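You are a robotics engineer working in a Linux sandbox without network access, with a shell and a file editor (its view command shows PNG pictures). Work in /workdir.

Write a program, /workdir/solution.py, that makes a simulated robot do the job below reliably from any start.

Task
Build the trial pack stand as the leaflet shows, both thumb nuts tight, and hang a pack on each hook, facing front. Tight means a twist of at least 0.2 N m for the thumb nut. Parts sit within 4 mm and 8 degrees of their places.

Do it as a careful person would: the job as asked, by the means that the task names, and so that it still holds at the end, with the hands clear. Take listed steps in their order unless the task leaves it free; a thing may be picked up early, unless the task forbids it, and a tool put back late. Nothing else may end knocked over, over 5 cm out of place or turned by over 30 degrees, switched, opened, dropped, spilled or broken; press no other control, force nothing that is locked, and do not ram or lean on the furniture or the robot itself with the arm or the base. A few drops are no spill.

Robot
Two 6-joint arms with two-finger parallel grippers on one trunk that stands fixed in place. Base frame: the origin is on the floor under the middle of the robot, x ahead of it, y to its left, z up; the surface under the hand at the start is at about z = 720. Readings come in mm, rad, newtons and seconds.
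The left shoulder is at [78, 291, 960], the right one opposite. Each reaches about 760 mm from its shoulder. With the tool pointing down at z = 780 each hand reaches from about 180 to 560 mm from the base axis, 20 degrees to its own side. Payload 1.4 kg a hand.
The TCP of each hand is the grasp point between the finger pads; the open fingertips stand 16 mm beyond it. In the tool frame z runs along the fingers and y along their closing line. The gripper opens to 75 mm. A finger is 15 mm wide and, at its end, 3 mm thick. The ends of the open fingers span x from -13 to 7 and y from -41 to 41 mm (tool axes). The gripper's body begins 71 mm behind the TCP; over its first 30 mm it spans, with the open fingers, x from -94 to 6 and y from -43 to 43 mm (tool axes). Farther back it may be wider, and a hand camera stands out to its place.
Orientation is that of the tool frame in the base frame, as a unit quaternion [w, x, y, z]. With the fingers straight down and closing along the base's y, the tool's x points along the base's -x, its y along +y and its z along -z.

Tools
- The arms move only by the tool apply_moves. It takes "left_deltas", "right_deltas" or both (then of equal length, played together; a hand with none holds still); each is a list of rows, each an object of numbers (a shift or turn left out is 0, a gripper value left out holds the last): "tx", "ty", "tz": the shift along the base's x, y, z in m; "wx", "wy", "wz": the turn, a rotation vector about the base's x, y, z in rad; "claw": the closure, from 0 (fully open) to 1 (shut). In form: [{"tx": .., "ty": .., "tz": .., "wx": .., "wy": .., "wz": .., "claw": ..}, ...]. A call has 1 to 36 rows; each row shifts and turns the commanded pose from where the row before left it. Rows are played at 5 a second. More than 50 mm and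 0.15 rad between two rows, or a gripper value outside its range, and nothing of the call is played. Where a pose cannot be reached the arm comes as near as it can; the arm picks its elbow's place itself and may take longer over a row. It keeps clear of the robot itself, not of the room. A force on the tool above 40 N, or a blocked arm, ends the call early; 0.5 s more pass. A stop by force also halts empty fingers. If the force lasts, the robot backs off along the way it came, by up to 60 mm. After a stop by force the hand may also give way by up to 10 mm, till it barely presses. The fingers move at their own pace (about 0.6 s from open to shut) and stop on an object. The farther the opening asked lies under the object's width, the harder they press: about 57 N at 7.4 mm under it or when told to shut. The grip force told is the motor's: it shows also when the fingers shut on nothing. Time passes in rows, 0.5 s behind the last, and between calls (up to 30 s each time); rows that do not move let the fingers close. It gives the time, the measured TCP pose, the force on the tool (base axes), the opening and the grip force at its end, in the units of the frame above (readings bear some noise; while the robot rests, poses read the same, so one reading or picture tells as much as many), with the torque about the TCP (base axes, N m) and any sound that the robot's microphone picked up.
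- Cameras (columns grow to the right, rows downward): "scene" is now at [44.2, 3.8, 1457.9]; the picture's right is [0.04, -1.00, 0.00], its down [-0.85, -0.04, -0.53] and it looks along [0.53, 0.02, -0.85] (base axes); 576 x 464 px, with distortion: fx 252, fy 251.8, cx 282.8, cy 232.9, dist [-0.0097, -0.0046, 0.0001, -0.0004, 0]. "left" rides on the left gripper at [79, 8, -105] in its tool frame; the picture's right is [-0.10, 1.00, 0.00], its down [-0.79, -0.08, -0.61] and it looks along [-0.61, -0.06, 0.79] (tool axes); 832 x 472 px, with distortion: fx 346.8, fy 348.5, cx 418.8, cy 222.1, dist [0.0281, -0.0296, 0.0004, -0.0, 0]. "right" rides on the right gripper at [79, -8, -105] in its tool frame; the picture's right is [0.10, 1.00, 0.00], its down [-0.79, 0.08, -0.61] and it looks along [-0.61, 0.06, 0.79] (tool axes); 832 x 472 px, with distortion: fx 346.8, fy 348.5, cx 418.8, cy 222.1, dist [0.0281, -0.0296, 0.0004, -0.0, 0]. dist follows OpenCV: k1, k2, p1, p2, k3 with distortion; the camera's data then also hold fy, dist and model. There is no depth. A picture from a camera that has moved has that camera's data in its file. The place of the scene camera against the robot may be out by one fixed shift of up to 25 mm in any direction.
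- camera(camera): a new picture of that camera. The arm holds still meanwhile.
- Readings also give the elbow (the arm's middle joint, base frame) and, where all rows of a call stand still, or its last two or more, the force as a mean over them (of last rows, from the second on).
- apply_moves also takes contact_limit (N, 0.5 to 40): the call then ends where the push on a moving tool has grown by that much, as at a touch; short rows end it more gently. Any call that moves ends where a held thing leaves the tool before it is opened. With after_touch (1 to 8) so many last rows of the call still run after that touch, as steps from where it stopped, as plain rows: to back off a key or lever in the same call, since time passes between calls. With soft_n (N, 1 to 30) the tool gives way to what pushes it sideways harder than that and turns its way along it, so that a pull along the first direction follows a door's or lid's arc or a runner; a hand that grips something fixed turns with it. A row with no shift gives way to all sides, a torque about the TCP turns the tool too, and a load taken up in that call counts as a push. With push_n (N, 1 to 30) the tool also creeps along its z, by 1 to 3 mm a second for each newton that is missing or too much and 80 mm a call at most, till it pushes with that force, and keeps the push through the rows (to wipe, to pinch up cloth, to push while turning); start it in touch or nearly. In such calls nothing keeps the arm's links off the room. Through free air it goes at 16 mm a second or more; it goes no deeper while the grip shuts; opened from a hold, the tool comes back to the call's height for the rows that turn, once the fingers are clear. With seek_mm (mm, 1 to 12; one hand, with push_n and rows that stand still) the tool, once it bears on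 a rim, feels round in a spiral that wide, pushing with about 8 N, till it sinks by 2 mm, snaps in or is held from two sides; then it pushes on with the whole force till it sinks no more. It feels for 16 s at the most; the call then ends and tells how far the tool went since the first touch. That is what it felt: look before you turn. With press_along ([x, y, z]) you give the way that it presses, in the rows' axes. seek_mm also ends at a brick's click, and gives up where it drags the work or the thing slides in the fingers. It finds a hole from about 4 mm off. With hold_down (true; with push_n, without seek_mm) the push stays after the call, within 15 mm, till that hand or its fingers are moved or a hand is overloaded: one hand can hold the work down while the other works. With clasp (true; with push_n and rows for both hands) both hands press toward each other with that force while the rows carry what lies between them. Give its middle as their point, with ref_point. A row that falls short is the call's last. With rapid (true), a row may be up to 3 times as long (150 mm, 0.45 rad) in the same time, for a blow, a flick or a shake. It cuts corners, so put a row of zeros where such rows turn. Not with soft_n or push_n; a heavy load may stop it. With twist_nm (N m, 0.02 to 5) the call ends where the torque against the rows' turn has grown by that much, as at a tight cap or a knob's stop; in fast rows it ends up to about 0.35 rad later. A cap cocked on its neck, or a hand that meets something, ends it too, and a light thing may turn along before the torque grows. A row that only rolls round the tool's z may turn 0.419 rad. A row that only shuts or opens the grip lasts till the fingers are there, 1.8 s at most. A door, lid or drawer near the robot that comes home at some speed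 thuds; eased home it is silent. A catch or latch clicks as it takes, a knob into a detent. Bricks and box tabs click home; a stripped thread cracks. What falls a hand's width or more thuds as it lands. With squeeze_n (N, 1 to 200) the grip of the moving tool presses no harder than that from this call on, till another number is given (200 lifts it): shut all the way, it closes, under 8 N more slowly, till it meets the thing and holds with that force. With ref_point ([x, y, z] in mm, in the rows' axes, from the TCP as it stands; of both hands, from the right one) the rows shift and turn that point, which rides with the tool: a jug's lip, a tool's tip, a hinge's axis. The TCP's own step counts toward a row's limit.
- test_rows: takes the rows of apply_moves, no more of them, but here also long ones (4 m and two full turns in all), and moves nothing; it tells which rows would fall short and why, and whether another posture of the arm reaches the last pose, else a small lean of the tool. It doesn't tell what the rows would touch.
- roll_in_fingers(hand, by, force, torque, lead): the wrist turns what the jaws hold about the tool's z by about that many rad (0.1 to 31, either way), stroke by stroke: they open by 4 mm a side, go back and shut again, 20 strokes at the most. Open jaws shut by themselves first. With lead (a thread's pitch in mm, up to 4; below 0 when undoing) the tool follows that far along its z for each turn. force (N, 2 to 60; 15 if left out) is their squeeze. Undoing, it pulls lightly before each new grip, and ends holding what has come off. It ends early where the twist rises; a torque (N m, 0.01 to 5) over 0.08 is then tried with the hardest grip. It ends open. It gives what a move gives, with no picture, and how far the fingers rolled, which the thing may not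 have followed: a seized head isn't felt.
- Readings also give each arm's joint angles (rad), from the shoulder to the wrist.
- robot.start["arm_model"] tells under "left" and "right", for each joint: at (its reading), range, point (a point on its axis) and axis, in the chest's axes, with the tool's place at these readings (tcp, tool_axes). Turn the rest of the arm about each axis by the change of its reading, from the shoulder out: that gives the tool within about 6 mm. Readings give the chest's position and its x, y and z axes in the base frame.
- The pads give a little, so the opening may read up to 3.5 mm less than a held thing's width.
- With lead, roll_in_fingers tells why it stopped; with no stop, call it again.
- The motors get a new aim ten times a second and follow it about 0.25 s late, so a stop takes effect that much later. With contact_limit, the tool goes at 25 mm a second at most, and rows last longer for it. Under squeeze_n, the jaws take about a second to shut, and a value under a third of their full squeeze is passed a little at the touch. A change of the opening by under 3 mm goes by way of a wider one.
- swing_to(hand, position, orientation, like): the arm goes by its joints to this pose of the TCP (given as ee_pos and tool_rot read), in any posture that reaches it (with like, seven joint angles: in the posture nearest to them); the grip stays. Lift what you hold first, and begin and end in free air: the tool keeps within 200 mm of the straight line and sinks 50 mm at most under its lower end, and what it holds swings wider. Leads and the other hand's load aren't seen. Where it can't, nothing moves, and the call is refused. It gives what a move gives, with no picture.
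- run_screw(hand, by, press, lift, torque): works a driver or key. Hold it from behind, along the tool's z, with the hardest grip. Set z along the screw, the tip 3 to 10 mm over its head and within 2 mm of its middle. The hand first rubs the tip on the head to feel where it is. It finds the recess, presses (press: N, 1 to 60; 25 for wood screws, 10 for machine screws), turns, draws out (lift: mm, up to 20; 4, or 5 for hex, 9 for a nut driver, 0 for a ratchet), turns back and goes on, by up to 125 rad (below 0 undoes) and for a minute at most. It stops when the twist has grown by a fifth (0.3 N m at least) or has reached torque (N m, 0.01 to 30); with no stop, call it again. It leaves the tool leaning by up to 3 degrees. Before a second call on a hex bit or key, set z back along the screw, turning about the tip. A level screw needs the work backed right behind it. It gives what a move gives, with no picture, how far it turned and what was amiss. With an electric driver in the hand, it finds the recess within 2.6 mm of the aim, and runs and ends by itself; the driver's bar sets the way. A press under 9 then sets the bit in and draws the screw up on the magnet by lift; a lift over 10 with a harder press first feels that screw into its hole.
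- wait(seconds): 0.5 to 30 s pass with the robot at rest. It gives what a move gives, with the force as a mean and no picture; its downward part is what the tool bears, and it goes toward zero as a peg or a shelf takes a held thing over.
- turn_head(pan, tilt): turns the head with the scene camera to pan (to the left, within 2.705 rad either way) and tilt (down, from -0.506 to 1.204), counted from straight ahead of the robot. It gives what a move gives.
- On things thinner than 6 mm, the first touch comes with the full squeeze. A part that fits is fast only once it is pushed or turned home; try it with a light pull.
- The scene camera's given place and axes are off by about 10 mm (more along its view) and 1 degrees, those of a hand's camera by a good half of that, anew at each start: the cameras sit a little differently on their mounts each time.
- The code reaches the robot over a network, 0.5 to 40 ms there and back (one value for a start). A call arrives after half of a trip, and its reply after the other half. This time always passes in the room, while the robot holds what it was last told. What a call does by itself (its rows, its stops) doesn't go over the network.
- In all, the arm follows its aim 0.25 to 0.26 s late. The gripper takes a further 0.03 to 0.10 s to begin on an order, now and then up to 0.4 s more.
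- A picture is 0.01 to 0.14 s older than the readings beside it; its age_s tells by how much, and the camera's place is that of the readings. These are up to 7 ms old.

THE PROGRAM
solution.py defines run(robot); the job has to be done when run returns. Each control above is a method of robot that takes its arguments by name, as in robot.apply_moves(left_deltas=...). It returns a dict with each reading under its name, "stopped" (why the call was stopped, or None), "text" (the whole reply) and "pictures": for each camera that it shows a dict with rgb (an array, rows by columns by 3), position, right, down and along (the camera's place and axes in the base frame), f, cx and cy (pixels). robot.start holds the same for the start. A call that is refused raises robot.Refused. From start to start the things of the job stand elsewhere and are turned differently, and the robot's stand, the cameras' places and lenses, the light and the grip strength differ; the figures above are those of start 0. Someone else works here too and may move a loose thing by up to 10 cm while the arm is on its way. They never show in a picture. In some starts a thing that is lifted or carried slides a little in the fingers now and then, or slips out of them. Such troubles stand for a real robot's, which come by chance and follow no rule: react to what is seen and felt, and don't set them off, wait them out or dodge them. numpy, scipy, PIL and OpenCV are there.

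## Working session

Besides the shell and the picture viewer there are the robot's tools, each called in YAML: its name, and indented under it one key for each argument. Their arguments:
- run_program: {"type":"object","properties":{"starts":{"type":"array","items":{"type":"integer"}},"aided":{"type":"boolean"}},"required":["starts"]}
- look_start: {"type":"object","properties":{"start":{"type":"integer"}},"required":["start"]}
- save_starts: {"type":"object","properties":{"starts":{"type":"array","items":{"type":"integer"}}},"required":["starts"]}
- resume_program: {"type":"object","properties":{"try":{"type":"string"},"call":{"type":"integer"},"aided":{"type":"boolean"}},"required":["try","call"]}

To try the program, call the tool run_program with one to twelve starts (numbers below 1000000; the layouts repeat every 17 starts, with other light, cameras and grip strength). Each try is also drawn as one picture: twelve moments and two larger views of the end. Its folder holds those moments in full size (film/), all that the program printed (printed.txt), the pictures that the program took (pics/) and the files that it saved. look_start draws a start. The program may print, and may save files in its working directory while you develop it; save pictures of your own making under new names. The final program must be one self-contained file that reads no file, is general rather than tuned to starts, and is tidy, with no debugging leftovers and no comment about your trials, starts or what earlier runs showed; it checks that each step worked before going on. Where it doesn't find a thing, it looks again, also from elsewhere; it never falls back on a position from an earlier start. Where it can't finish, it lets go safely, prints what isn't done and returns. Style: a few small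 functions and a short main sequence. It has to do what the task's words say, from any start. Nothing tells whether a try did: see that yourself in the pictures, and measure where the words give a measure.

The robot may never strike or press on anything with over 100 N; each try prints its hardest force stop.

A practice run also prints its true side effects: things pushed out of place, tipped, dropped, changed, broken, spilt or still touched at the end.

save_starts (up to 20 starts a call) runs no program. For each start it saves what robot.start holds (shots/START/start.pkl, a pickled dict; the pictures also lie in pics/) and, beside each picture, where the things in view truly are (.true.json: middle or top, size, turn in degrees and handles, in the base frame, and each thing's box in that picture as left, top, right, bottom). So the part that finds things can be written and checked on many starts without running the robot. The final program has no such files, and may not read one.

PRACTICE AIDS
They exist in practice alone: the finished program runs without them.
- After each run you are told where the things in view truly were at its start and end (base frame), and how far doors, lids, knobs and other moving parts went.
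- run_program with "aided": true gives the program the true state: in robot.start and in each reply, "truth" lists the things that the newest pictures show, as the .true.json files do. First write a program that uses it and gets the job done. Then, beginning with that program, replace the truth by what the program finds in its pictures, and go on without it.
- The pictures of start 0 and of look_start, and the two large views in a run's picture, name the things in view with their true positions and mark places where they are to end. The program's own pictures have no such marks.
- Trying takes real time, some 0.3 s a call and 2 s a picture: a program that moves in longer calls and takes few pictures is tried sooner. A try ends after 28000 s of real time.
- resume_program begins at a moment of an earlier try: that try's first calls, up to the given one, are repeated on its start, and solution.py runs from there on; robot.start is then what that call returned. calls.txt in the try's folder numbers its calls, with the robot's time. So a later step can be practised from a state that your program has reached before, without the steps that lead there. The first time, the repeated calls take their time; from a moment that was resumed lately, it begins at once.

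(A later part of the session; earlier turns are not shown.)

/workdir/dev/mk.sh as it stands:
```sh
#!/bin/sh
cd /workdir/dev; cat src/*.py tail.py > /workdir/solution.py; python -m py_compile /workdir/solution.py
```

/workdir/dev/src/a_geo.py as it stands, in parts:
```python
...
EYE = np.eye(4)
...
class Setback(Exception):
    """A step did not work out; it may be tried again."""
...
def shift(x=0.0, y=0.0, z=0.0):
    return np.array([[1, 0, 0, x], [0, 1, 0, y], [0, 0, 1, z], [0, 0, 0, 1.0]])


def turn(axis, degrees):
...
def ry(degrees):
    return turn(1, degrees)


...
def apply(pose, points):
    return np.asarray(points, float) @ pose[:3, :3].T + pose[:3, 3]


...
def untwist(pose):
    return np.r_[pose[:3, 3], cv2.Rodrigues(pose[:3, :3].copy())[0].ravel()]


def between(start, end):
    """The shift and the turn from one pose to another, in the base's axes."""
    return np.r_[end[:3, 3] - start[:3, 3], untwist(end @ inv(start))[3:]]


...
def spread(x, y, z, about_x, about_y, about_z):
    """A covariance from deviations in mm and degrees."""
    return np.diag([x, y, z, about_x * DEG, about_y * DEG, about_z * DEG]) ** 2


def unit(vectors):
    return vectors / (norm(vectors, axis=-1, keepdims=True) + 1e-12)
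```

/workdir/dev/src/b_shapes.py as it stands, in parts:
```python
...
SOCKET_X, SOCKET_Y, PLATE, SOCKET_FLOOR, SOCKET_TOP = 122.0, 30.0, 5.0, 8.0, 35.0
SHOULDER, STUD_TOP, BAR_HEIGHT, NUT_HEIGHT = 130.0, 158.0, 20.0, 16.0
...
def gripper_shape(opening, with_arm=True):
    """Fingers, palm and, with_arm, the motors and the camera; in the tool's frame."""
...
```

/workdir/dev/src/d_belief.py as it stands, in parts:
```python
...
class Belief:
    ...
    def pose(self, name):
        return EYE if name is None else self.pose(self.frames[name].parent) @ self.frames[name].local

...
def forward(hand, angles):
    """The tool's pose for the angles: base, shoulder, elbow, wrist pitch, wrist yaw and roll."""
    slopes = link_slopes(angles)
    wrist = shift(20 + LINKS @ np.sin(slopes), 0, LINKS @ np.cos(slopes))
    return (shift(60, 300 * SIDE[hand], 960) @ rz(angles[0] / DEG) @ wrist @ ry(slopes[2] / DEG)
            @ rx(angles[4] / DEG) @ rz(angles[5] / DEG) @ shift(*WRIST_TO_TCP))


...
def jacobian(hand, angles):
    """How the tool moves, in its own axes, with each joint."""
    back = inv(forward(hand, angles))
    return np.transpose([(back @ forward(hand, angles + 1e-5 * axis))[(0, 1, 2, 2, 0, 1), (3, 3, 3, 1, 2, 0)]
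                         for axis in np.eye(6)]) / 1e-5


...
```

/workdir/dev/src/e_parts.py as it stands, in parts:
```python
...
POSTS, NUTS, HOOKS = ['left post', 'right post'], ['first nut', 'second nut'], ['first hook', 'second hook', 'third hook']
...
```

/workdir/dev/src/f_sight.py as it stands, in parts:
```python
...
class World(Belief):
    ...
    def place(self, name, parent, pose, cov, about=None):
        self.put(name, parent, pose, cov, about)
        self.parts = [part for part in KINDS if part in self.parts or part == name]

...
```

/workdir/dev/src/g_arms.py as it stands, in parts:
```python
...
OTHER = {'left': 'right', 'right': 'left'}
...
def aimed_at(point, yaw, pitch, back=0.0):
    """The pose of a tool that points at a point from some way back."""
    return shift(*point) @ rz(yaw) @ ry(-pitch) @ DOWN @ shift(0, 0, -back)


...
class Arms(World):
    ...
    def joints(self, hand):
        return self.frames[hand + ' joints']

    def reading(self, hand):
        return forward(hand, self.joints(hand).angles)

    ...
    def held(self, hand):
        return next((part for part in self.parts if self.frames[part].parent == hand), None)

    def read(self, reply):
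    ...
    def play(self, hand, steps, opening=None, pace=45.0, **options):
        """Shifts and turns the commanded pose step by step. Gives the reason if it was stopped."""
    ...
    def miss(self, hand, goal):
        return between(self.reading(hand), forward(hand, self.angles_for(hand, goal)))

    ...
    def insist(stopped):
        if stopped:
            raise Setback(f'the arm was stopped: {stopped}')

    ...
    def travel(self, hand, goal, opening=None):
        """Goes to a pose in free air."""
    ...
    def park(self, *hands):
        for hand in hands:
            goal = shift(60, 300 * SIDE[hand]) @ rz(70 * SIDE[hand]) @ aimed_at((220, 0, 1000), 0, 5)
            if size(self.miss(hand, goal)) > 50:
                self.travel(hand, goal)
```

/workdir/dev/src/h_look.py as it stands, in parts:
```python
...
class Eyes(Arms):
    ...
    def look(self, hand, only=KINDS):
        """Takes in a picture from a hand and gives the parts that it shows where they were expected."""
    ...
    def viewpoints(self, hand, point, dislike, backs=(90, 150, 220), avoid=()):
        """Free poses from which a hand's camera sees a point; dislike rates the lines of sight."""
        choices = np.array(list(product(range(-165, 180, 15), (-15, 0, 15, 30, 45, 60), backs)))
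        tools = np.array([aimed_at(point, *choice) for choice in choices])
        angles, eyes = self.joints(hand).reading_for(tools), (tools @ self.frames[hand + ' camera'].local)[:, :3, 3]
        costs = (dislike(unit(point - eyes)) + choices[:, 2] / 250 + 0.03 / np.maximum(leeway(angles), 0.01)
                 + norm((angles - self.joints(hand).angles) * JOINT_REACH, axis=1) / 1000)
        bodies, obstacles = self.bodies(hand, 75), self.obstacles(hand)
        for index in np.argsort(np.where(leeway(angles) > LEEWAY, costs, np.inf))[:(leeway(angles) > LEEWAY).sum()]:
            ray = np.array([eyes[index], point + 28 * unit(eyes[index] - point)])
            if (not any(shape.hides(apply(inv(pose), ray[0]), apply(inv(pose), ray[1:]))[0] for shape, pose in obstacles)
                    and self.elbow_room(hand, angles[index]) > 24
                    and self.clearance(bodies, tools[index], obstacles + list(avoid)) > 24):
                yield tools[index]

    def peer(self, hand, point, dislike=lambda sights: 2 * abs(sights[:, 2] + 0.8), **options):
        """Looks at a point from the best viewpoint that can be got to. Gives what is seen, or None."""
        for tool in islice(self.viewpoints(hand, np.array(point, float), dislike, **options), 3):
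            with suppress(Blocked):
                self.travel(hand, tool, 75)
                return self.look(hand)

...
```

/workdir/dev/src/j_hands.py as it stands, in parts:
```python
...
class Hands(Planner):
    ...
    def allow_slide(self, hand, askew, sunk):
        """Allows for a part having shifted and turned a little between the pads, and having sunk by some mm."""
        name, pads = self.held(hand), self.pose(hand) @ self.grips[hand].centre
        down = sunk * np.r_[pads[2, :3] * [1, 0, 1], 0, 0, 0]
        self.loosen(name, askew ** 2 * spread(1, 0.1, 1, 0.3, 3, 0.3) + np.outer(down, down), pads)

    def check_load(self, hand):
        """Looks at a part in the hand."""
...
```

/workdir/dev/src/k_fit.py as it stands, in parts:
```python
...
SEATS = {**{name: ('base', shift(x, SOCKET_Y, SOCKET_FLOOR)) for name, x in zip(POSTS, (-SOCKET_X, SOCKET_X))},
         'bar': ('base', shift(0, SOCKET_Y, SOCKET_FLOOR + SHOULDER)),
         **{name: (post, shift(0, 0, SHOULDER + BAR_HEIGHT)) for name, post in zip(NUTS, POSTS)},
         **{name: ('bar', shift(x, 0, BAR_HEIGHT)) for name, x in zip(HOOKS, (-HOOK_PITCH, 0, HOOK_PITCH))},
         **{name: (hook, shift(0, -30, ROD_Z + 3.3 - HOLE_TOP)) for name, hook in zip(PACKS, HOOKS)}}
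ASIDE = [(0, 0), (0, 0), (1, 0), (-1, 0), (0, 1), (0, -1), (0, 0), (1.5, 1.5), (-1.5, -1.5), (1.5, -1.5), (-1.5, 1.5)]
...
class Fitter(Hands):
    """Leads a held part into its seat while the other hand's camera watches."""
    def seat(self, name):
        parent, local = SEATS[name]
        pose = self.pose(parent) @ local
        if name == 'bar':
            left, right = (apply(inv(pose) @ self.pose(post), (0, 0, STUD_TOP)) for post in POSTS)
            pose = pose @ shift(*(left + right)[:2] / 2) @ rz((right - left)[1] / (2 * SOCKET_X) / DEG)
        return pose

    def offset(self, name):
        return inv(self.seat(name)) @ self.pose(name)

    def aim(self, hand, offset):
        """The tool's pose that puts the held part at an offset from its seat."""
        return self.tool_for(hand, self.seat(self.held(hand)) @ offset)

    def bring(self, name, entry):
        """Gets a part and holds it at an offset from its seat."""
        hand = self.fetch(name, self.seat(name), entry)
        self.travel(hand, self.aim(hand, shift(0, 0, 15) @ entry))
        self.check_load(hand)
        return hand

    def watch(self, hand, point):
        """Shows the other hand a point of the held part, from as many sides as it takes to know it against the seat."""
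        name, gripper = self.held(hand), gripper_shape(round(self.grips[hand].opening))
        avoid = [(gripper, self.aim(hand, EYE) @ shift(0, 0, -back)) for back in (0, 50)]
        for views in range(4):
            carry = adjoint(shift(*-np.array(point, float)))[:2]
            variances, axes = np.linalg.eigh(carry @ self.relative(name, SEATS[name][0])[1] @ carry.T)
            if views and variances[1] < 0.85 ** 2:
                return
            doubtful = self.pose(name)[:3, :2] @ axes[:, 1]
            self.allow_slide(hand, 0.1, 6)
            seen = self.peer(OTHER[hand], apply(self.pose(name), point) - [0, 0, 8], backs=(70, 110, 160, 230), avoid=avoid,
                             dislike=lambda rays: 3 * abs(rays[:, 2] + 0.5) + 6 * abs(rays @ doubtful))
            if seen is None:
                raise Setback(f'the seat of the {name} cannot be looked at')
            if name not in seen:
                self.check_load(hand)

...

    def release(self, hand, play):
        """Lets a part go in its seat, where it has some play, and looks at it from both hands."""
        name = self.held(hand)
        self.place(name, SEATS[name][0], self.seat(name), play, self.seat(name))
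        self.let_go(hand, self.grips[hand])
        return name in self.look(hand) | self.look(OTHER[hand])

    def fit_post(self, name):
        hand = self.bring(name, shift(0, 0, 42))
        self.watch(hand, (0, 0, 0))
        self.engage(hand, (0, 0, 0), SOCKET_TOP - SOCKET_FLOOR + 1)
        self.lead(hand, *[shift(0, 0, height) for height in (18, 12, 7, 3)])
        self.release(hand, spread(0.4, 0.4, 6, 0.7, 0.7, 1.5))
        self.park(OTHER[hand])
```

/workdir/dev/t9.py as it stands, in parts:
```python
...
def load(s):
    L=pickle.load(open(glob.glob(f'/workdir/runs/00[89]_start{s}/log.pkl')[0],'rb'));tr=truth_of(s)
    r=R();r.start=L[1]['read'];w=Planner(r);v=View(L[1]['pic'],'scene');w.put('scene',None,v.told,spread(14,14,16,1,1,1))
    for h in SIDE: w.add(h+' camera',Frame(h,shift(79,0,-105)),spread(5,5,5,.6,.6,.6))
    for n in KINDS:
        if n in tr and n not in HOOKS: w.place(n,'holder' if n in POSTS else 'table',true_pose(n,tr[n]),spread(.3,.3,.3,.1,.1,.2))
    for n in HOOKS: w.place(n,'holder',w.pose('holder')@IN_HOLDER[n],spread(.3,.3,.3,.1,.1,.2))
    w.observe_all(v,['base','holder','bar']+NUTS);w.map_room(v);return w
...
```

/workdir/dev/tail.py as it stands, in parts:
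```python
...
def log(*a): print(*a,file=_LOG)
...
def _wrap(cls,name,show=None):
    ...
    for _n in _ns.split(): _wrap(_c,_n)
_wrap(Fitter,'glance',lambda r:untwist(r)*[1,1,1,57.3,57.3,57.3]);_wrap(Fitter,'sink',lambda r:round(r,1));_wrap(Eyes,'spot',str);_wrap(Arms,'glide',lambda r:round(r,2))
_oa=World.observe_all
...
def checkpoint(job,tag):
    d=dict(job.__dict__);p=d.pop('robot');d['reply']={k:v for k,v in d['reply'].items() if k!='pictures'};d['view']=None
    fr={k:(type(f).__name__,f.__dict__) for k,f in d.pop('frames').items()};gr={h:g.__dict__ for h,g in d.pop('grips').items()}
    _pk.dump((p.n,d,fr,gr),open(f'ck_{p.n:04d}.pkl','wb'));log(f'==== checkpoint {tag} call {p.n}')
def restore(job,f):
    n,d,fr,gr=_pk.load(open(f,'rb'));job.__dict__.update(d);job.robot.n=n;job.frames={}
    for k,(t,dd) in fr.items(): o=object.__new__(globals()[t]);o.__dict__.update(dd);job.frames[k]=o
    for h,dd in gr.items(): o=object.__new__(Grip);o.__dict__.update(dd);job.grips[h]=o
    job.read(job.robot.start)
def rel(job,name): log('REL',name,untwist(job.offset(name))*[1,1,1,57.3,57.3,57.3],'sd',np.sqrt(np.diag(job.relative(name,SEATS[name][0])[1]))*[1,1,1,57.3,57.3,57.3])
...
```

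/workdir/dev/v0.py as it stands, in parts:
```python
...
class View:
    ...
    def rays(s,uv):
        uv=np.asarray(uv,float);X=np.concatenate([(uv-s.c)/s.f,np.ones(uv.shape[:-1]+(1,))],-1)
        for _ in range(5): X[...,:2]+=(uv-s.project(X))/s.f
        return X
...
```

```bash
/workdir/dev/lg 024 'watch' 250 | grep -v 'check_load\|let_go\|plan\|fetch\| glance\| sink'
```

```text
#255 watch left 
#255 travel right [ 308.8 -87.2 1069.3] 
 #257 right barb:74 lefp:77 rigp:89
#257 travel right [ 307.8 -85.7 1070.2] 
 #259 right barb:74 lefp:77 rigp:90
REL bar [-2.2 -2.9 57. -0.4 0.4 0. ] sd [0.8 0.7 0.8 0.4 0.3 0.2]
#259 watch left 
#259 travel right [ 316. 17.3 1023.4] 
 #261 right barb:76 lefp:89
#261 travel right [ 315.9 17.3 1023.2] 
 #263 right barb:74 lefp:90
#263 travel right [ 316. 17.4 1023.6] 
 #265 right barb:75 lefp:89
#265 travel right [ 315.9 17.3 1023.8] 
 #267 right barb:76 lefp:85
REL bar [-2.3 -3. 56.8 -0.4 0.7 0. ] sd [0.8 0.6 0.9 0.4 0.4 0.2]
REL left post [ 0. 0.1 0. -0.3 0.2 0.2] sd [0.4 0.4 0.3 0.4 0.4 1.2]
REL right post [ 0.1 -0. -0. -0. 0.3 -0.1] sd [0.4 0.4 0.3 0.3 0.3 1.3]
==== checkpoint bar above call 267
 #271 right barb:67 lefp:85
 -> [-0.4 -0.4 33.5 -0.3 0.1 -0.1]
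TRUTH [([461.0, 157.0, 807.0], 0, 3.0), ([475.0, -86.0, 807.0], 0, -87.0), ([467.0, 36.0, 902.0], 0, -87.0)] [9.7, -6.8, 1.0]
 #274 right barb:71 lefp:89
 -> [ 1.2 1.8 31.4 0.5 -0.2 -0.1]
TRUTH [([461.0, 157.0, 807.0], 0, 3.0), ([475.0, -86.0, 807.0], 0, -87.0), ([469.0, 35.0, 901.0], 1, -87.0)] [-10.9, 6.7, -3.8]
 #276 right barb:69 lefp:94
 -> [-1.7 0.9 26.9 0.2 1.5 -0.6]
TRUTH [([460.0, 159.0, 807.0], 2, 3.0), ([475.0, -85.0, 807.0], 1, -87.0), ([467.0, 38.0, 896.0], 1, -87.0)] [8.2, -5.6, 3.1]
 #278 right barb:69 lefp:89
 -> [-1.5 1.3 25. 0.2 2.5 -0.7]
TRUTH [([460.0, 159.0, 807.0], 2, 3.0), ([475.0, -85.0, 807.0], 1, -87.0), ([467.0, 38.0, 894.0], 2, -87.0)] [7.9, -4.8, 2.7]
 #280 right barb:66 lefp:91
 -> [-1.8 1.9 21.4 0.2 4. -0.7]
TRUTH [([460.0, 159.0, 807.0], 2, 3.0), ([475.0, -85.0, 807.0], 1, -87.0), ([467.0, 38.0, 891.0], 3, -87.0)] [8.0, -5.6, 3.0]
 #282 right barb:69 lefp:-
 -> [-1.5 2.4 17.6 0.5 4.4 -0.8]
TRUTH [([461.0, 158.0, 807.0], 1, 3.0), ([475.0, -85.0, 807.0], 1, -87.0), ([468.0, 37.0, 887.0], 4, -87.0)] [5.9, -3.4, 1.3]
 bar on left [467.3 35.6 888. ] -86.9 tilt 4.3 True
 left post on base [457.5 156.9 807.5] -86.3 tilt 0.6 True
 right post on base [473. -87.5 808.1] -86.7 tilt 0.3 True
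```

```bash
cd /workdir/runs/024_start2; python - <<'E'
import cv2,numpy as np
ims=[cv2.imread(f'ov_{n:04d}.jpg')[:,116:716] for n in (257,274,278,282)]
cv2.imwrite('/tmp/a.png',np.vstack([np.hstack(ims[:2]),np.hstack(ims[2:])]))
E
```

```text
(no output)
```

View /tmp/a.png

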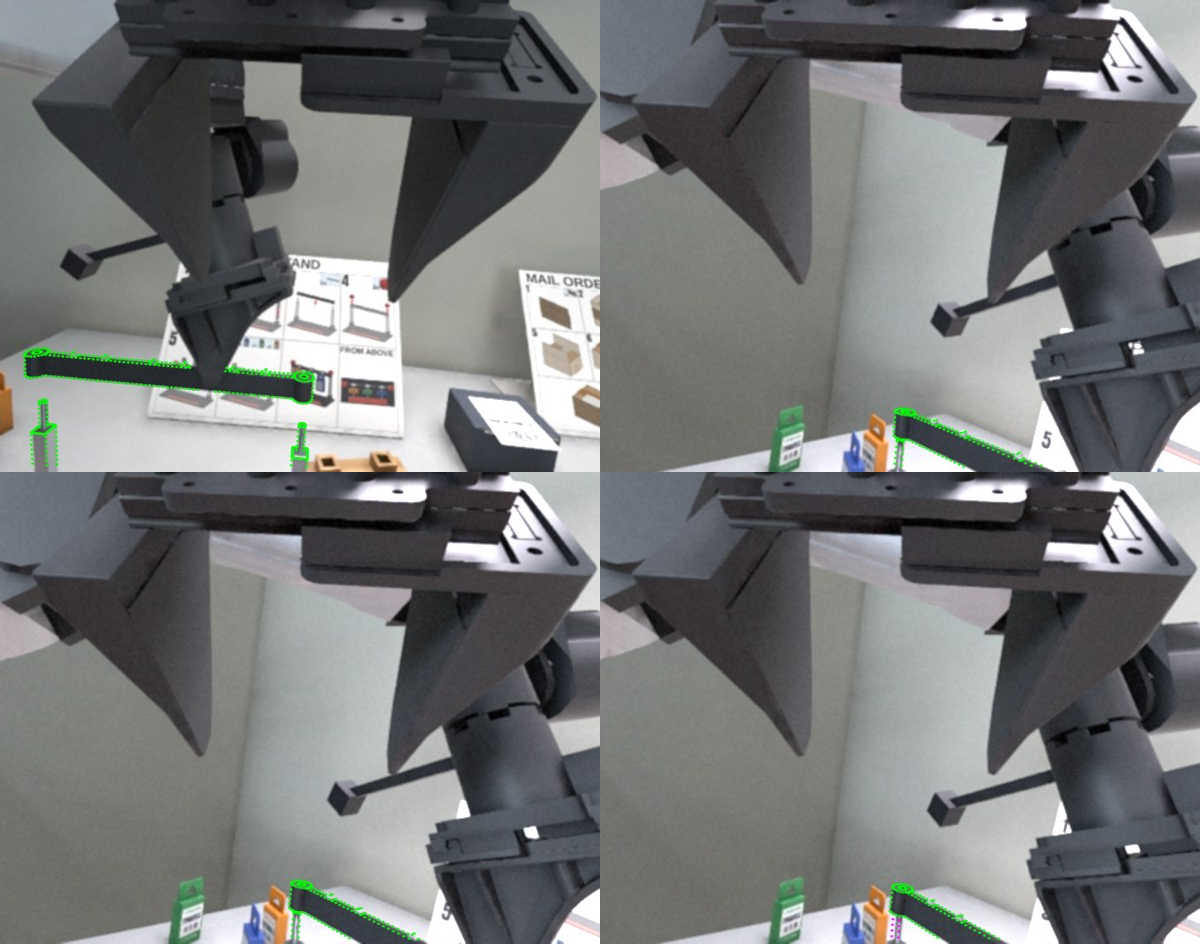

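```bash
cd /workdir/dev; cat > script.py <<'E'
restore(job,'/workdir/runs/024_start2/ck_0267.pkl')
hand='left';q0=job.joints(hand).angles.copy();J=jacobian(hand,q0);R=forward(hand,q0)[:3,:3]
log('angles',q0*57.3)
def go(*qs):
    global q
    steps=[]
    for n in qs: steps.append(between(forward(hand,q0+q),forward(hand,q0+n)));q=n
    job.play(hand,steps)
q=np.zeros(6)
for j in range(6):
    st=[0.002,0.002,0.003,0.004,0.004,0.006][j];out=[];seq=[1,2,3,4,5,4,3,2,1,0,-1,-2,-3,-4,-5,-4,-3,-2,-1,0]
    p0=np.array(job.reply[hand+'_ee_pos']);a0=np.array(job.reply[hand+'_joint angles']);col=R@J[:3,j]
    for k in seq:
        go(np.eye(6)[j]*st*k)
        d=np.array(job.reply[hand+'_ee_pos'])-p0;a=np.delete(np.array(job.reply[hand+'_joint angles'])-a0,2)
        out.append(f"{st*k*1000:.0f}:{(d@col/(col@col)*1000 if j<3 else a[j]*1000):.1f}")
    log('JOINT',j,round(norm(col)),' '.join(out),'others',a*1000)
rng=np.random.default_rng(1)
down=solve(J,np.r_[R.T@[0,0,-1],0,0,0]);log('down',down*1000);sg=np.where(down>0,1,-1)
for delta,n in ((np.array([8,8,12,16,16,24])/1000,1),(np.array([8,8,12,16,16,24])/1000,3)):
  for i in range(5):
    go(rng.normal(0,.008,6));go(*[-sg*delta*k/n for k in range(n,-1,-1)])
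    log('EASE',n,between(forward(hand,q0),job.reading(hand))*[1,1,1,1000,1000,1000],job.reply[hand+'_ft_force'])
E
./mk.sh
```

```text
(no output)
```

resume_program:
  try: "024_start2"
  call: 267

```text
start 2: the program ran to its end; ended at 476 s after 140 calls; force stops 0; side effects: hooks bar is still touched; picture: runs/025_start2/film.png
truly, at the start (base frame, mm): stand base middle [598.0, 98.0, 739.0], turned -93.0 degrees; stand post middle [608.0, -122.0, 809.0], turned -75.0 degrees; stand post middle [629.0, -199.0, 809.0], turned -75.0 degrees; crossbar middle [412.0, 43.0, 731.0], turned -89.0 degrees; display hook middle [514.0, -135.0, 755.0], turned -75.0 degrees; vitamin d pack middle [614.0, 373.0, 767.0], turned -100.0 degrees; display hook middle [528.0, -185.0, 755.0], turned -75.0 degrees; probiotic pack middle [410.0, 213.0, 767.0], turned -5.0 degrees; display hook middle [542.0, -235.0, 755.0], turned -75.0 degrees; melatonin pack middle [477.0, 252.0, 767.0], turned 174.0 degrees; thumb nut middle [351.0, 219.0, 728.0], turned 6.0 degrees; thumb nut middle [351.0, 29.0, 728.0], turned 71.0 degrees; magnesium bottle middle [375.0, -425.0, 764.0], turned -80.0 degrees; biotin bottle middle [405.0, -340.0, 758.0], turned -105.0 degrees; turmeric bottle middle [465.0, -425.0, 763.0], turned -65.0 degrees; brown carton left bottom flap middle [395.0, -580.0, 728.0], turned to 0.0 degrees (shut 90.0, open 0.0)
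truly, at the end (base frame, mm): stand base middle [438.0, 34.0, 739.0], turned -87.0 degrees; stand post middle [461.0, 157.0, 807.0], turned 3.0 degrees; stand post middle [475.0, -86.0, 807.0], turned -87.0 degrees; crossbar middle [467.0, 39.0, 924.0], turned -87.0 degrees; display hook middle [514.0, -135.0, 755.0], turned -74.0 degrees; vitamin d pack middle [614.0, 373.0, 767.0], turned -100.0 degrees; display hook middle [528.0, -185.0, 755.0], turned -74.0 degrees; probiotic pack middle [512.0, 469.0, 767.0], turned 18.0 degrees; display hook middle [542.0, -235.0, 755.0], turned -74.0 degrees; melatonin pack middle [541.0, 329.0, 767.0], turned -112.0 degrees; thumb nut middle [351.0, 219.0, 728.0], turned 6.0 degrees; thumb nut middle [346.0, -193.0, 728.0], turned 163.0 degrees; parts holder middle [560.0, -176.0, 742.0], turned -74.0 degrees; leaflet middle [793.0, -31.0, 853.0], turned -86.0 degrees; ginkgo bottle middle [505.0, -340.0, 761.0], turned -90.0 degrees; biotin bottle middle [405.0, -340.0, 758.0], turned -105.0 degrees
truly, parts that move: brown carton left bottom flap turns from 90 (shut) to 0 (open) degrees: 0 at the start, 0 to 0 on the way, 0 at the end
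calls 407 time 86
```

```bash
/workdir/dev/lg 025 . 350 | grep -v 'check_load\|let_go\|plan\|fetch\| glance\| sink'
```

```text
angles [-35.4 50.3 41.2 72. 16.7 48.9]
JOINT 0 511 2:0.7 4:4.9 6:5.0 8:9.0 10:9.6 8:9.6 6:6.8 4:5.5 2:4.3 0:3.4 -2:1.1 -4:-0.8 -6:-3.4 -8:-5.7 -10:-8.2 -8:-6.6 -6:-4.1 -4:-2.6 -2:0.1 0:1.4 others [ -2. 12. -28. 10. -1. -7.]
JOINT 1 491 2:6.4 4:7.0 6:7.0 8:9.8 10:17.9 8:15.4 6:10.2 4:11.6 2:3.5 0:2.7 -2:0.9 -4:0.3 -6:-4.1 -8:-4.0 -10:-7.5 -8:-0.2 -6:1.5 -4:3.7 -2:0.5 0:-0.5 others [-2. -7. 12. -3. 0. 1.]
JOINT 2 343 3:13.6 6:6.9 9:20.5 12:21.2 15:17.6 12:16.4 9:13.5 6:18.0 3:18.2 0:6.9 -3:6.7 -6:-6.1 -9:-4.7 -12:-9.6 -15:-11.6 -12:-3.0 -9:4.4 -6:-4.0 -3:10.6 0:14.5 others [ 2. -3. 23. -11. 1. 0.]
JOINT 3 245 4:14.0 8:14.0 12:23.0 16:23.0 20:30.0 16:33.0 12:35.0 8:28.0 4:23.0 0:21.0 -4:14.0 -8:16.0 -12:4.0 -16:5.0 -20:9.0 -16:5.0 -12:-5.0 -8:11.0 -4:11.0 0:16.0 others [ 0. 10. -35. 16. 0. 0.]
JOINT 4 170 4:0.0 8:-3.0 12:-8.0 16:-8.0 20:-17.0 16:-17.0 12:-17.0 8:-8.0 4:-8.0 0:-8.0 -4:0.0 -8:0.0 -12:7.0 -16:7.0 -20:20.0 -16:16.0 -12:11.0 -8:11.0 -4:6.0 0:2.0 others [ 0. -5. 14. -7. 2. 0.]
JOINT 5 44 6:-1.0 12:-7.0 18:-12.0 24:-15.0 30:-21.0 24:-21.0 18:-21.0 12:-14.0 6:-10.0 0:-10.0 -6:4.0 -12:4.0 -18:14.0 -24:18.0 -30:23.0 -24:21.0 -18:21.0 -12:16.0 -6:11.0 0:7.0 others [ 0. 3. -9. 5. -3. 7.]
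down [-0. -1.7 7.2 -5.5 -0. -0. ]
EASE 1 [ 1.5 -0.3 0.4 -2. -5.4 -6.5] [-7.7, 5.9, -3.3]
EASE 1 [ 0.6 -0.1 -0.5 -2.6 -1.5 -11.3] [10.3, -6.1, 1.0]
EASE 1 [ 0.7 0.6 0.7 -2.2 5. -8.3] [2.0, -2.5, 1.1]
EASE 1 [ 0.9 0. -0.4 -0.1 0.6 -7.1] [9.4, -6.3, 0.4]
EASE 1 [ 1.3 -0. -0.2 -3.3 2.6 -10.2] [3.6, -3.1, 1.1]
EASE 3 [ 0.4 -0.3 -0.4 -1.2 -1.8 -8.9] [-4.8, 3.9, -3.4]
EASE 3 [ 0.5 0.3 -1.5 -0.7 4.1 -5.8] [10.7, -5.8, 0.4]
EASE 3 [ 0.1 0.3 -0.8 -2.7 3.6 -8.2] [11.5, -6.8, 0.8]
EASE 3 [-0.3 0.3 -2.2 2.2 3.9 -7.1] [9.9, -5.0, 1.5]
EASE 3 [ 1. -0.3 -0.7 -0.6 3.3 -7.7] [7.6, -4.5, 1.4]
 bar on left [465.4 35.3 927.1] -87.0 tilt 0.8 True
 left post on base [459.2 156.3 807.7] -86.4 tilt 0.6 True
 right post on base [473.1 -87.5 808.1] -86.7 tilt 0.3 True
```

```bash
cd /workdir/dev; cat > script.py <<'E'
restore(job,'/workdir/runs/024_start2/ck_0267.pkl')
rng=np.random.default_rng(1)
def trial(hand,top,step,gain,pace):
    E=[]
    for rep in range(3):
        job.play(hand,[between(job.reading(hand),top)+np.r_[rng.normal(0,2,3),rng.normal(0,.005,3)]+[0,0,4,0,0,0]])
        for k in range(int(27/step)):
            m=between(job.reading(hand),top);m[2]=0
            job.play(hand,[m*(gain if k>1 else .9)+[0,0,-step,0,0,0]],pace=pace)
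            if k>=2: E.append(between(top,job.reading(hand))[[0,1,3,4,5]]*[1,1,1000,1000,1000])
    E=np.array(E);log('FUNNEL',hand,step,gain,pace,'rms',np.sqrt((E**2).mean(0)).round(2).tolist(),'max',np.hypot(E[:,0],E[:,1]).max().round(1))
for hand in ('left','right'):
    if hand=='right': job.travel(hand,aimed_at((330,-290,1000),30,0));log(job.joints(hand).angles*57.3)
    top=shift(0,0,8)@job.reading(hand)
    for a in ((3,.6,12),(3,.3,12),(4.5,.5,12),(3,.5,1.1)): trial(hand,top,*a)
E
./mk.sh
```

```text
(no output)
```

resume_program:
  try: "024_start2"
  call: 267

```text
start 2: the program ran to its end; ended at 559 s after 223 calls; force stops 0; side effects: hooks bar is still touched; picture: runs/026_start2/film.png
truly, at the start (base frame, mm): stand base middle [598.0, 98.0, 739.0], turned -93.0 degrees; stand post middle [608.0, -122.0, 809.0], turned -75.0 degrees; stand post middle [629.0, -199.0, 809.0], turned -75.0 degrees; crossbar middle [412.0, 43.0, 731.0], turned -89.0 degrees; display hook middle [514.0, -135.0, 755.0], turned -75.0 degrees; vitamin d pack middle [614.0, 373.0, 767.0], turned -100.0 degrees; display hook middle [528.0, -185.0, 755.0], turned -75.0 degrees; probiotic pack middle [410.0, 213.0, 767.0], turned -5.0 degrees; display hook middle [542.0, -235.0, 755.0], turned -75.0 degrees; melatonin pack middle [477.0, 252.0, 767.0], turned 174.0 degrees; thumb nut middle [351.0, 219.0, 728.0], turned 6.0 degrees; thumb nut middle [351.0, 29.0, 728.0], turned 71.0 degrees; magnesium bottle middle [375.0, -425.0, 764.0], turned -80.0 degrees; biotin bottle middle [405.0, -340.0, 758.0], turned -105.0 degrees; turmeric bottle middle [465.0, -425.0, 763.0], turned -65.0 degrees; brown carton left bottom flap middle [395.0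, -580.0, 728.0], turned to 0.0 degrees (shut 90.0, open 0.0)
truly, at the end (base frame, mm): stand base middle [438.0, 34.0, 739.0], turned -87.0 degrees; stand post middle [461.0, 157.0, 807.0], turned 3.0 degrees; stand post middle [475.0, -86.0, 807.0], turned -87.0 degrees; crossbar middle [465.0, 38.0, 908.0], turned -87.0 degrees; display hook middle [514.0, -135.0, 755.0], turned -74.0 degrees; display hook middle [528.0, -185.0, 755.0], turned -74.0 degrees; probiotic pack middle [512.0, 469.0, 767.0], turned 18.0 degrees; display hook middle [542.0, -235.0, 755.0], turned -74.0 degrees; thumb nut middle [351.0, 219.0, 728.0], turned 6.0 degrees; thumb nut middle [346.0, -193.0, 728.0], turned 163.0 degrees; biotin bottle middle [405.0, -340.0, 758.0], turned -105.0 degrees; magnesium bottle middle [375.0, -425.0, 764.0], turned -80.0 degrees; parts holder middle [560.0, -176.0, 742.0], turned -74.0 degrees; ginkgo bottle middle [505.0, -340.0, 761.0], turned -90.0 degrees; turmeric bottle middle [465.0, -425.0, 763.0], turned -65.0 degrees; leaflet middle [793.0, -31.0, 853.0], turned -86.0 degrees
truly, parts that move: brown carton left bottom flap turns from 90 (shut) to 0 (open) degrees: 0 at the start, 0 to 0 on the way, 0 at the end
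calls 490 time 118
```

```bash
/workdir/dev/lg 026 . 350 | grep -v 'check_load\|let_go\|plan\|fetch\| glance\| sink'
```

```text
FUNNEL left 3 0.6 12 rms [0.82, 0.54, 3.06, 4.18, 1.1] max 2.5
FUNNEL left 3 0.3 12 rms [0.66, 0.41, 3.38, 4.74, 1.91] max 1.7
FUNNEL left 4.5 0.5 12 rms [0.37, 0.44, 2.72, 3.23, 2.85] max 0.8
FUNNEL left 3 0.5 1.1 rms [0.58, 0.63, 2.16, 3.14, 2.57] max 2.5
#378 travel right [ 330. -290. 1000.]
[ 7.5 7.9 91.2 80.3 2.2 -23.5]
FUNNEL right 3 0.6 12 rms [0.44, 0.37, 2.67, 2.69, 2.71] max 1.0
FUNNEL right 3 0.3 12 rms [0.43, 0.38, 1.31, 3.15, 2.02] max 1.0
FUNNEL right 4.5 0.5 12 rms [0.62, 0.31, 1.14, 2.63, 2.66] max 1.1
FUNNEL right 3 0.5 1.1 rms [0.42, 0.36, 0.89, 2.94, 1.86] max 1.1
 bar on left [463.6 35.6 910.4] -86.5 tilt 0.5 True
 left post on base [459.2 156.3 807.7] -86.4 tilt 0.6 True
 right post on base [473.1 -87.5 808.1] -86.7 tilt 0.3 True
```

```bash
cd /workdir/dev; python - <<'E'
p='src/h_look.py';s=open(p).read()
s=s.replace('''        choices = np.array(list(product(range(-165, 180, 15), (-15, 0, 15, 30, 45, 60), backs)))
        tools = np.array([aimed_at(point, *choice) for choice in choices])
''','''        choices = np.array(list(product(range(-165, 180, 15), (-15, 0, 15, 30, 45, 60), backs)))
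        tools = np.array([aimed_at(point, *choice) @ shift(0.42 * choice[2] - 35) for choice in choices])
''')
open(p,'w').write(s)
p='src/k_fit.py';s=open(p).read()
a=s.index('    def watch');b=s.index('    def release')
s=s[:a]+'''    def watch(self, hand, point, axes=(1, 0), backs=(70, 110, 160, 230)):
        """Has the other hand look at a point of the seat from the side, across each of the given axes in turn."""
        name, gripper = self.held(hand), gripper_shape(round(self.grips[hand].opening))
        avoid = [(gripper, self.aim(hand, EYE) @ shift(0, 0, -back)) for back in (0, 50)]
        point, last = apply(self.seat(name), point), np.zeros(3)
        for axis in self.seat(name)[:3, axes].T:
            self.allow_slide(hand, 0.1, 6)
            seen = self.peer(OTHER[hand], point, lambda rays: 3 * abs(rays[:, 2] + 0.45) + 4 * abs(rays @ axis)
                             + 4 * abs(rays @ last), backs=backs, avoid=avoid)
            if seen is None:
                raise Setback(f'the seat of the {name} cannot be looked at')
            if name not in seen:
                self.check_load(hand)
            last = unit((point - self.pose(OTHER[hand] + ' camera')[:3, 3]) * [1, 1, 0])

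    def glance(self, hand, askew=0.15):
        """Takes in another picture from the watching hand."""
        name = self.held(hand)
        self.allow_slide(hand, askew, 2)
        if name not in self.look(OTHER[hand], ['base', 'bar', *POSTS, name, SEATS[name][0]]):
            self.check_load(hand)

    def height(self, name, point=(0, 0, 0)):
        """How far a point of a part is above its place."""
        return apply(self.offset(name), point)[2] - point[2]

    def sink(self, hand, offset, gain=0.5, press=7.0):
        """Lowers the held part to an offset from its seat in even steps, which keep the joints' friction steady.
        Ends early when the hand trails its command by press mm; gives how far it trails."""
        behind = 0.0
        while (miss := self.miss(hand, self.aim(hand, offset)))[2] < -1.5 and behind < press:
            start = self.pose(hand)
            self.insist(self.play(hand, [gain * miss * [1, 1, 0, 1, 1, 1] - [0, 0, 4, 0, 0, 0]]))
            behind += 4 + between(start, self.pose(hand))[2]
        return max(0, behind)

    def engage(self, hand, mouth, point=(0, 0, 0), lean=0.0, lift=20.0):
        """Gets a point of the held part past the height where it meets its seat. If it bears on a rim instead,
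        the hand lifts it and tries again a little aside."""
        name, tilted = self.held(hand), shift(*point) @ ry(lean) @ shift(*-np.array(point))
        for aside in ASIDE:
            self.sink(hand, shift(*aside, mouth + 6) @ tilted, gain=0.7, press=20)
            self.glance(hand)
            behind = self.sink(hand, shift(*aside, mouth - 7) @ tilted)
            self.glance(hand, 0.6)
            if self.height(name, point) < mouth - 3.5:
                return
            self.play(hand, [self.miss(hand, self.aim(hand, shift(*aside, mouth + lift) @ tilted)) + [0, 0, behind, 0, 0, 0]], pace=8)
            self.glance(hand, 0.3)
            self.look(hand, ['base', 'bar', *POSTS, name])
        raise Setback(f'the {name} does not go into its seat')

'''+s[b:]
a=s.index('    def fit_post')
s=s[:a]+'''    def fit_post(self, name):
        hand = self.bring(name, shift(0, 0, 42))
        self.watch(hand, (0, 0, 50))
        self.engage(hand, SOCKET_TOP - SOCKET_FLOOR + 1)
        self.sink(hand, shift(0, 0, 3))
        self.release(hand, spread(0.4, 0.4, 6, 0.7, 0.7, 1.5))
        self.park(OTHER[hand])

    def fit_bar(self, hand=None):
        """Sets one eye over its stud, then the other."""
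        mouth, eyes = STUD_TOP - SHOULDER, [(-SOCKET_X, 0, 0), (SOCKET_X, 0, 0)]
        if hand is None:
            hand = self.bring('bar', shift(0, 0, 42) @ ry(-3))
            self.watch(hand, (0, 0, mouth), backs=(130, 180, 240))
            checkpoint(self, 'bar above')
        for _ in range(4):
            waiting = [eye for eye in eyes if self.height('bar', eye) > mouth - 3.5]
            if waiting:
                both = len(waiting) == 2
                self.engage(hand, mouth, waiting[0], 3 * np.sign(waiting[0][0]) * (1 if both else -1), 20 if both else 11)
        self.sink(hand, shift(0, 0, 2), gain=0.7)
        self.glance(hand)
        self.release(hand, spread(2, 2, 3, 1.5, 1, 1))
        self.park(OTHER[hand])


'''
open(p,'w').write(s)
s=open('tail.py').read()
s=s.replace("_wrap(Fitter,'glance',lambda r:untwist(r)*[1,1,1,57.3,57.3,57.3]);","_gl=Fitter.glance\ndef _glance(self,hand,*a): _gl(self,hand,*a);rel(self,self.held(hand))\nFitter.glance=_glance\n")
open('tail.py','w').write(s)
E
cat > script.py <<'E'
restore(job,'/workdir/runs/022_start2/ck_0239.pkl')
for n in POSTS: job.place(n,'base',job.seat(n),spread(.4,.4,.3,.5,.5,1.5),job.seat(n))
job.fit_bar();rel(job,'bar')
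for name in POSTS: rel(job,name)
checkpoint(job,'bar')
name='first nut'
hand=job.bring(name,shift(0,0,18));job.watch(hand,(0,0,10));rel(job,name)
checkpoint(job,'nut above')
E
./mk.sh
```

```text
(no output)
```

resume_program:
  try: "022_start2"
  call: 239

```text
start 2: the program ran to its end; ended at 457 s after 159 calls; force stops 0; side effects: hooks bar is still touched; picture: runs/027_start2/film.png
truly, at the start (base frame, mm): stand base middle [598.0, 98.0, 739.0], turned -93.0 degrees; stand post middle [608.0, -122.0, 809.0], turned -75.0 degrees; stand post middle [629.0, -199.0, 809.0], turned -75.0 degrees; crossbar middle [412.0, 43.0, 731.0], turned -89.0 degrees; display hook middle [514.0, -135.0, 755.0], turned -75.0 degrees; vitamin d pack middle [614.0, 373.0, 767.0], turned -100.0 degrees; display hook middle [528.0, -185.0, 755.0], turned -75.0 degrees; probiotic pack middle [410.0, 213.0, 767.0], turned -5.0 degrees; display hook middle [542.0, -235.0, 755.0], turned -75.0 degrees; melatonin pack middle [477.0, 252.0, 767.0], turned 174.0 degrees; thumb nut middle [351.0, 219.0, 728.0], turned 6.0 degrees; thumb nut middle [351.0, 29.0, 728.0], turned 71.0 degrees; magnesium bottle middle [375.0, -425.0, 764.0], turned -80.0 degrees; biotin bottle middle [405.0, -340.0, 758.0], turned -105.0 degrees; turmeric bottle middle [465.0, -425.0, 763.0], turned -65.0 degrees; brown carton left bottom flap middle [395.0, -580.0, 728.0], turned to 0.0 degrees (shut 90.0, open 0.0)
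truly, at the end (base frame, mm): stand base middle [438.0, 34.0, 739.0], turned -87.0 degrees; stand post middle [460.0, 157.0, 807.0], turned 4.0 degrees; stand post middle [475.0, -86.0, 807.0], turned -87.0 degrees; crossbar middle [472.0, 40.0, 917.0], turned -88.0 degrees; display hook middle [514.0, -135.0, 755.0], turned -74.0 degrees; vitamin d pack middle [614.0, 373.0, 767.0], turned -100.0 degrees; display hook middle [528.0, -185.0, 755.0], turned -74.0 degrees; probiotic pack middle [512.0, 469.0, 767.0], turned 18.0 degrees; display hook middle [542.0, -235.0, 755.0], turned -74.0 degrees; melatonin pack middle [541.0, 329.0, 767.0], turned -112.0 degrees; thumb nut middle [351.0, 219.0, 728.0], turned 6.0 degrees; thumb nut middle [346.0, -193.0, 728.0], turned 163.0 degrees; parts holder middle [560.0, -176.0, 742.0], turned -74.0 degrees; leaflet middle [793.0, -31.0, 853.0], turned -86.0 degrees; ginkgo bottle middle [505.0, -340.0, 761.0], turned -90.0 degrees; biotin bottle middle [405.0, -340.0, 758.0], turned -105.0 degrees
truly, parts that move: brown carton left bottom flap turns from 90 (shut) to 0 (open) degrees: 0 at the start, 0 to 0 on the way, 0 at the end
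FAILED Setback('the bar does not go into its seat')
calls 398 time 150
```

```bash
/workdir/dev/lg 027 'watch' 250 | grep -v 'check_load\|let_go\|plan\|fetch\| glance\| sink'
```

```text
#260 watch left 
#260 travel right [ 466.2 -141.4 941.8] 
 #262 right lefp:79 basb:91 rigp:63 barb:58
#262 travel right [343.8 34.8 935. ] 
 #264 right barb:89 lefp:72 rigp:74
==== checkpoint bar above call 264
#264 engage left 
 #270 right barb:93 lefp:75 rigp:73
REL bar [-0.6 -1.6 35.5 -0.3 -2.7 0.4] sd [0.9 0.8 0.7 0.4 0.3 0.3]
 #274 right barb:91 lefp:75 rigp:71
REL bar [-1.1 -0.4 29.5 0.1 -0.1 0.7] sd [0.9 0.8 0.7 0.5 0.4 0.3]
 #276 right barb:93 lefp:67 rigp:74
REL bar [ 3.5 1.2 54.2 0. -3.7 -0.1] sd [0.9 0.9 0.8 0.5 0.4 0.3]
 #277 left basb:79 barb:74 rigp:79
 #282 right barb:87 lefp:74 rigp:74
REL bar [-0.1 -0.8 37.5 -0.1 -3.2 -0.1] sd [0.9 0.8 0.7 0.4 0.4 0.3]
 #286 right barb:84 lefp:72 rigp:75
REL bar [-2.4 0.1 31. 0.1 -1.2 0.1] sd [1. 0.8 0.7 0.4 0.4 0.3]
 #288 right barb:92 lefp:74 rigp:75
REL bar [ 3. 1.6 51.9 0.3 -3.6 -0.2] sd [0.9 0.8 0.7 0.4 0.4 0.3]
 #289 left basb:81 barb:80 rigp:84
 #294 right barb:92 lefp:79 rigp:72
REL bar [ 0.8 -0.8 38.7 -0.5 -3. -0.1] sd [0.8 0.7 0.6 0.3 0.3 0.3]
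 #298 right barb:83 lefp:75 rigp:76
REL bar [-1.2 0.2 29.7 0.3 -0.6 0.2] sd [0.9 0.8 0.6 0.4 0.4 0.3]
 #300 right barb:91 lefp:74 rigp:75
REL bar [ 3.9 1.6 53.6 0.1 -3.9 -0.4] sd [0.9 0.8 0.6 0.4 0.4 0.3]
 #301 left basb:79 barb:74 rigp:76
 #306 right barb:91 lefp:76 rigp:76
REL bar [-1.1 0.2 38.2 -0.1 -3.1 -0. ] sd [0.8 0.8 0.6 0.3 0.3 0.3]
 #310 right barb:84 lefp:70 rigp:74
REL bar [-2.8 0.3 28.5 0.3 -0.2 0.1] sd [0.9 0.8 0.6 0.4 0.4 0.3]
 #312 right barb:91 lefp:76 rigp:76
REL bar [ 1.5 1.2 50.1 -0.1 -3.5 0. ] sd [0.9 0.8 0.6 0.4 0.3 0.3]
 #313 left basb:77 barb:80 rigp:73
 #317 right barb:89 lefp:75 rigp:76
REL bar [-0.1 0.4 42.4 -0.1 -3.2 -0.3] sd [0.7 0.7 0.5 0.3 0.3 0.3]
 #322 right barb:89 lefp:75 rigp:75
REL bar [-3.4 1.9 29.8 0.2 -0.7 0.2] sd [0.8 0.8 0.5 0.4 0.3 0.3]
 #324 right barb:90 lefp:77 rigp:76
REL bar [ 3.6 1.9 50.3 0.1 -3.4 -0.1] sd [0.8 0.8 0.5 0.4 0.3 0.3]
 #325 left basb:74 barb:80 rigp:71
 #329 right barb:92 lefp:77 rigp:76
REL bar [-0.4 -2.4 39.7 -0.3 -2.9 0.2] sd [0.7 0.7 0.5 0.3 0.3 0.3]
 #334 right barb:87 lefp:76 rigp:73
REL bar [-2.3 -0.9 29. 0.3 -0.4 0.2] sd [0.8 0.8 0.5 0.4 0.3 0.3]
 #336 right barb:90 lefp:77 rigp:75
REL bar [ 2.7 1.4 53.3 -0.1 -3.2 -0.1] sd [0.8 0.8 0.5 0.4 0.3 0.3]
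 #337 left barb:77 basb:72 rigp:73
 #341 right barb:89 lefp:80 rigp:78
REL bar [ 0.1 -0.2 41.5 0. -3.2 -0. ] sd [0.8 0.7 0.5 0.3 0.3 0.3]
 #346 right barb:89 lefp:75 rigp:78
REL bar [-2.5 0.2 30.3 0.1 -1.1 0.2] sd [0.8 0.8 0.5 0.4 0.3 0.3]
 #348 right barb:89 lefp:79 rigp:77
REL bar [ 1.9 1.6 52.3 0.1 -3.2 -0.4] sd [0.8 0.8 0.5 0.4 0.3 0.3]
 #349 left barb:79 basb:74 rigp:68
 #354 right barb:92 lefp:76 rigp:77
REL bar [ 1.5 1.8 40.7 -0. -2.8 0. ] sd [0.7 0.7 0.5 0.3 0.3 0.3]
 #358 right barb:90 lefp:76 rigp:77
REL bar [-0.6 1.3 29.4 0.2 -0.7 0.2] sd [0.8 0.8 0.5 0.4 0.3 0.3]
 #360 right barb:88 lefp:75 rigp:76
REL bar [ 2.8 3. 52.5 -0.1 -3.2 -0. ] sd [0.8 0.8 0.5 0.4 0.3 0.3]
 #361 left barb:77 rigp:68 basb:71
 #365 right barb:87 lefp:78 rigp:77
REL bar [-1.1 -1.1 41.7 -0. -3.2 0.1] sd [0.8 0.8 0.5 0.3 0.3 0.3]
 #371 right barb:88 lefp:77 rigp:77
REL bar [-1.6 0.2 27.9 0.3 -0.3 0.2] sd [0.8 0.8 0.5 0.4 0.3 0.3]
 #373 right barb:91 lefp:79 rigp:77
REL bar [-2.2 -1.4 50.9 -0.1 -2.5 -0.3] sd [0.8 0.8 0.5 0.4 0.3 0.3]
 #374 left barb:72 rigp:65 basb:77
 #378 right barb:82 lefp:79 rigp:78
REL bar [ 1. -2.5 42.8 0. -2.9 -0.1] sd [0.8 0.7 0.5 0.3 0.3 0.3]
 #383 right barb:81 lefp:76 rigp:78
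REL bar [ 0.8 -1.8 30.5 -0. -1.4 0. ] sd [1. 0.8 0.5 0.4 0.3 0.3]
 #385 right barb:92 lefp:79 rigp:78
REL bar [ 1.8 -1.4 49.5 -0.3 -2.8 0.2] sd [0.8 0.8 0.5 0.4 0.3 0.3]
 #386 left barb:72 rigp:67 basb:62
 #390 right barb:91 lefp:79 rigp:78
REL bar [-1.7 0.7 41.1 -0.1 -3. 0.1] sd [0.7 0.7 0.5 0.3 0.3 0.3]
 #395 right barb:89 lefp:77 rigp:79
REL bar [-2.4 1.7 29.8 -0. -1.1 0.1] sd [0.8 0.7 0.5 0.4 0.3 0.3]
 #397 right barb:86 lefp:76 rigp:77
REL bar [-0.5 2. 48.1 0.2 -4.9 -0.1] sd [1.2 1.5 0.6 1.6 0.4 1. ]
 #398 left barb:75 rigp:69 basb:-
 !! engage the bar does not go into its seat
Traceback (most recent call last):
<run_path>.Setback: the bar does not go into its seat

 bar on left [470.7 38.5 918.3] -87.9 tilt 5.1 True
 left post on base [462.9 160.7 805.3] -87.2 tilt 1.1 True
 right post on base [473.1 -87.9 807.9] -88.0 tilt 0.5 True
```

```bash
cd /workdir/runs/027_start2; python - <<'E'
import cv2,numpy as np,json
print([ (t['name'],t['size']) for t in json.load(open('/workdir/shots/2/pics/000_scene.true.json'))['things'] if t['name'] in('crossbar','thumb nut','display hook')])
a=cv2.imread('ov_0270.jpg');b=cv2.imread('ov_0262.jpg')
cv2.imwrite('/tmp/a.png',np.vstack([a,b]))
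E
grep -n '#27[0-5] apply\|#26[5-9] apply\|#29[5-7] apply' log.txt | cut -c1-140
```

```text
[('crossbar', [262.0, 18.0, 23.0]), ('display hook', [20.0, 70.0, 25.0]), ('display hook', [20.0, 70.0, 25.0]), ('display hook', [20.0, 70.0, 25.0]), ('thumb nut', [27.0, 27.0, 16.0]), ('thumb nut', [27.0, 27.0, 16.0])]
47:    #265 apply l n1 [ 0.5 -0.3 -4.  -0.5  0.1 -0.2]  [468.8, -9.0, 938.6] F [10.6, -6.7, 2.1] w 5.5 57.4 
48:    #266 apply l n1 [ 1.2 -0.9 -4.  -0.4 -0.2  0. ]  [469.7, -9.8, 934.8] F [8.3, -6.5, 1.5] w 5.5 57.1 
49:    #267 apply l n1 [ 0.6 -0.4 -4.  -0.1 -0.2  0. ]  [470.0, -9.4, 931.2] F [8.6, -4.5, 1.0] w 5.5 56.9 
50:    #268 apply l n1 [ 0.4 -0.6 -4.  -0.  -0.1 -0. ]  [471.2, -10.5, 929.3] F [9.3, -6.1, 1.0] w 5.5 57.0 
51:    #269 apply l n1 [-0.5  0.1 -4.   0.1  0.1 -0. ]  [470.0, -9.9, 923.3] F [8.9, -5.4, 0.3] w 5.5 56.6 
56:    #271 apply l n1 [ 0.6 -0.1 -4.  -0.1 -0.2 -0.2]  [470.9, -9.8, 921.8] F [9.1, -6.3, 3.3] w 5.5 56.8 
57:    #272 apply l n1 [ 0.2 -0.2 -4.  -0.1 -0.  -0.1]  [470.6, -8.8, 918.8] F [2.7, -1.3, 3.0] w 5.5 57.4 
58:    #273 apply l n1 [ 0.3 -0.6 -4.  -0.4  0.1 -0.2]  [471.6, -8.3, 914.1] F [3.9, -2.9, 3.3] w 5.5 56.7 
62:    #275 apply l n4 [ 0.   0.5 30.  -2.8 -0.1 -0.8]  [473.0, -11.8, 942.5] F [-3.1, 1.0, -4.3] w 5.5 56.8 
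94:    #295 apply l n1 [ 0.3 -0.  -4.   0.  -0.2  0.1]  [472.1, -9.2, 921.8] F [4.1, -1.8, 1.0] w 5.5 57.3 
95:    #296 apply l n1 [-0.2 -0.2 -4.  -0.2  0.  -0.1]  [471.2, -7.4, 918.9] F [6.6, -4.0, 2.7] w 5.5 56.8 
96:    #297 apply l n1 [ 0.3 -1.1 -4.  -0.4  0.  -0.2]  [471.8, -7.9, 915.2] F [5.7, -3.0, 3.1] w 5.5 57.0 
```

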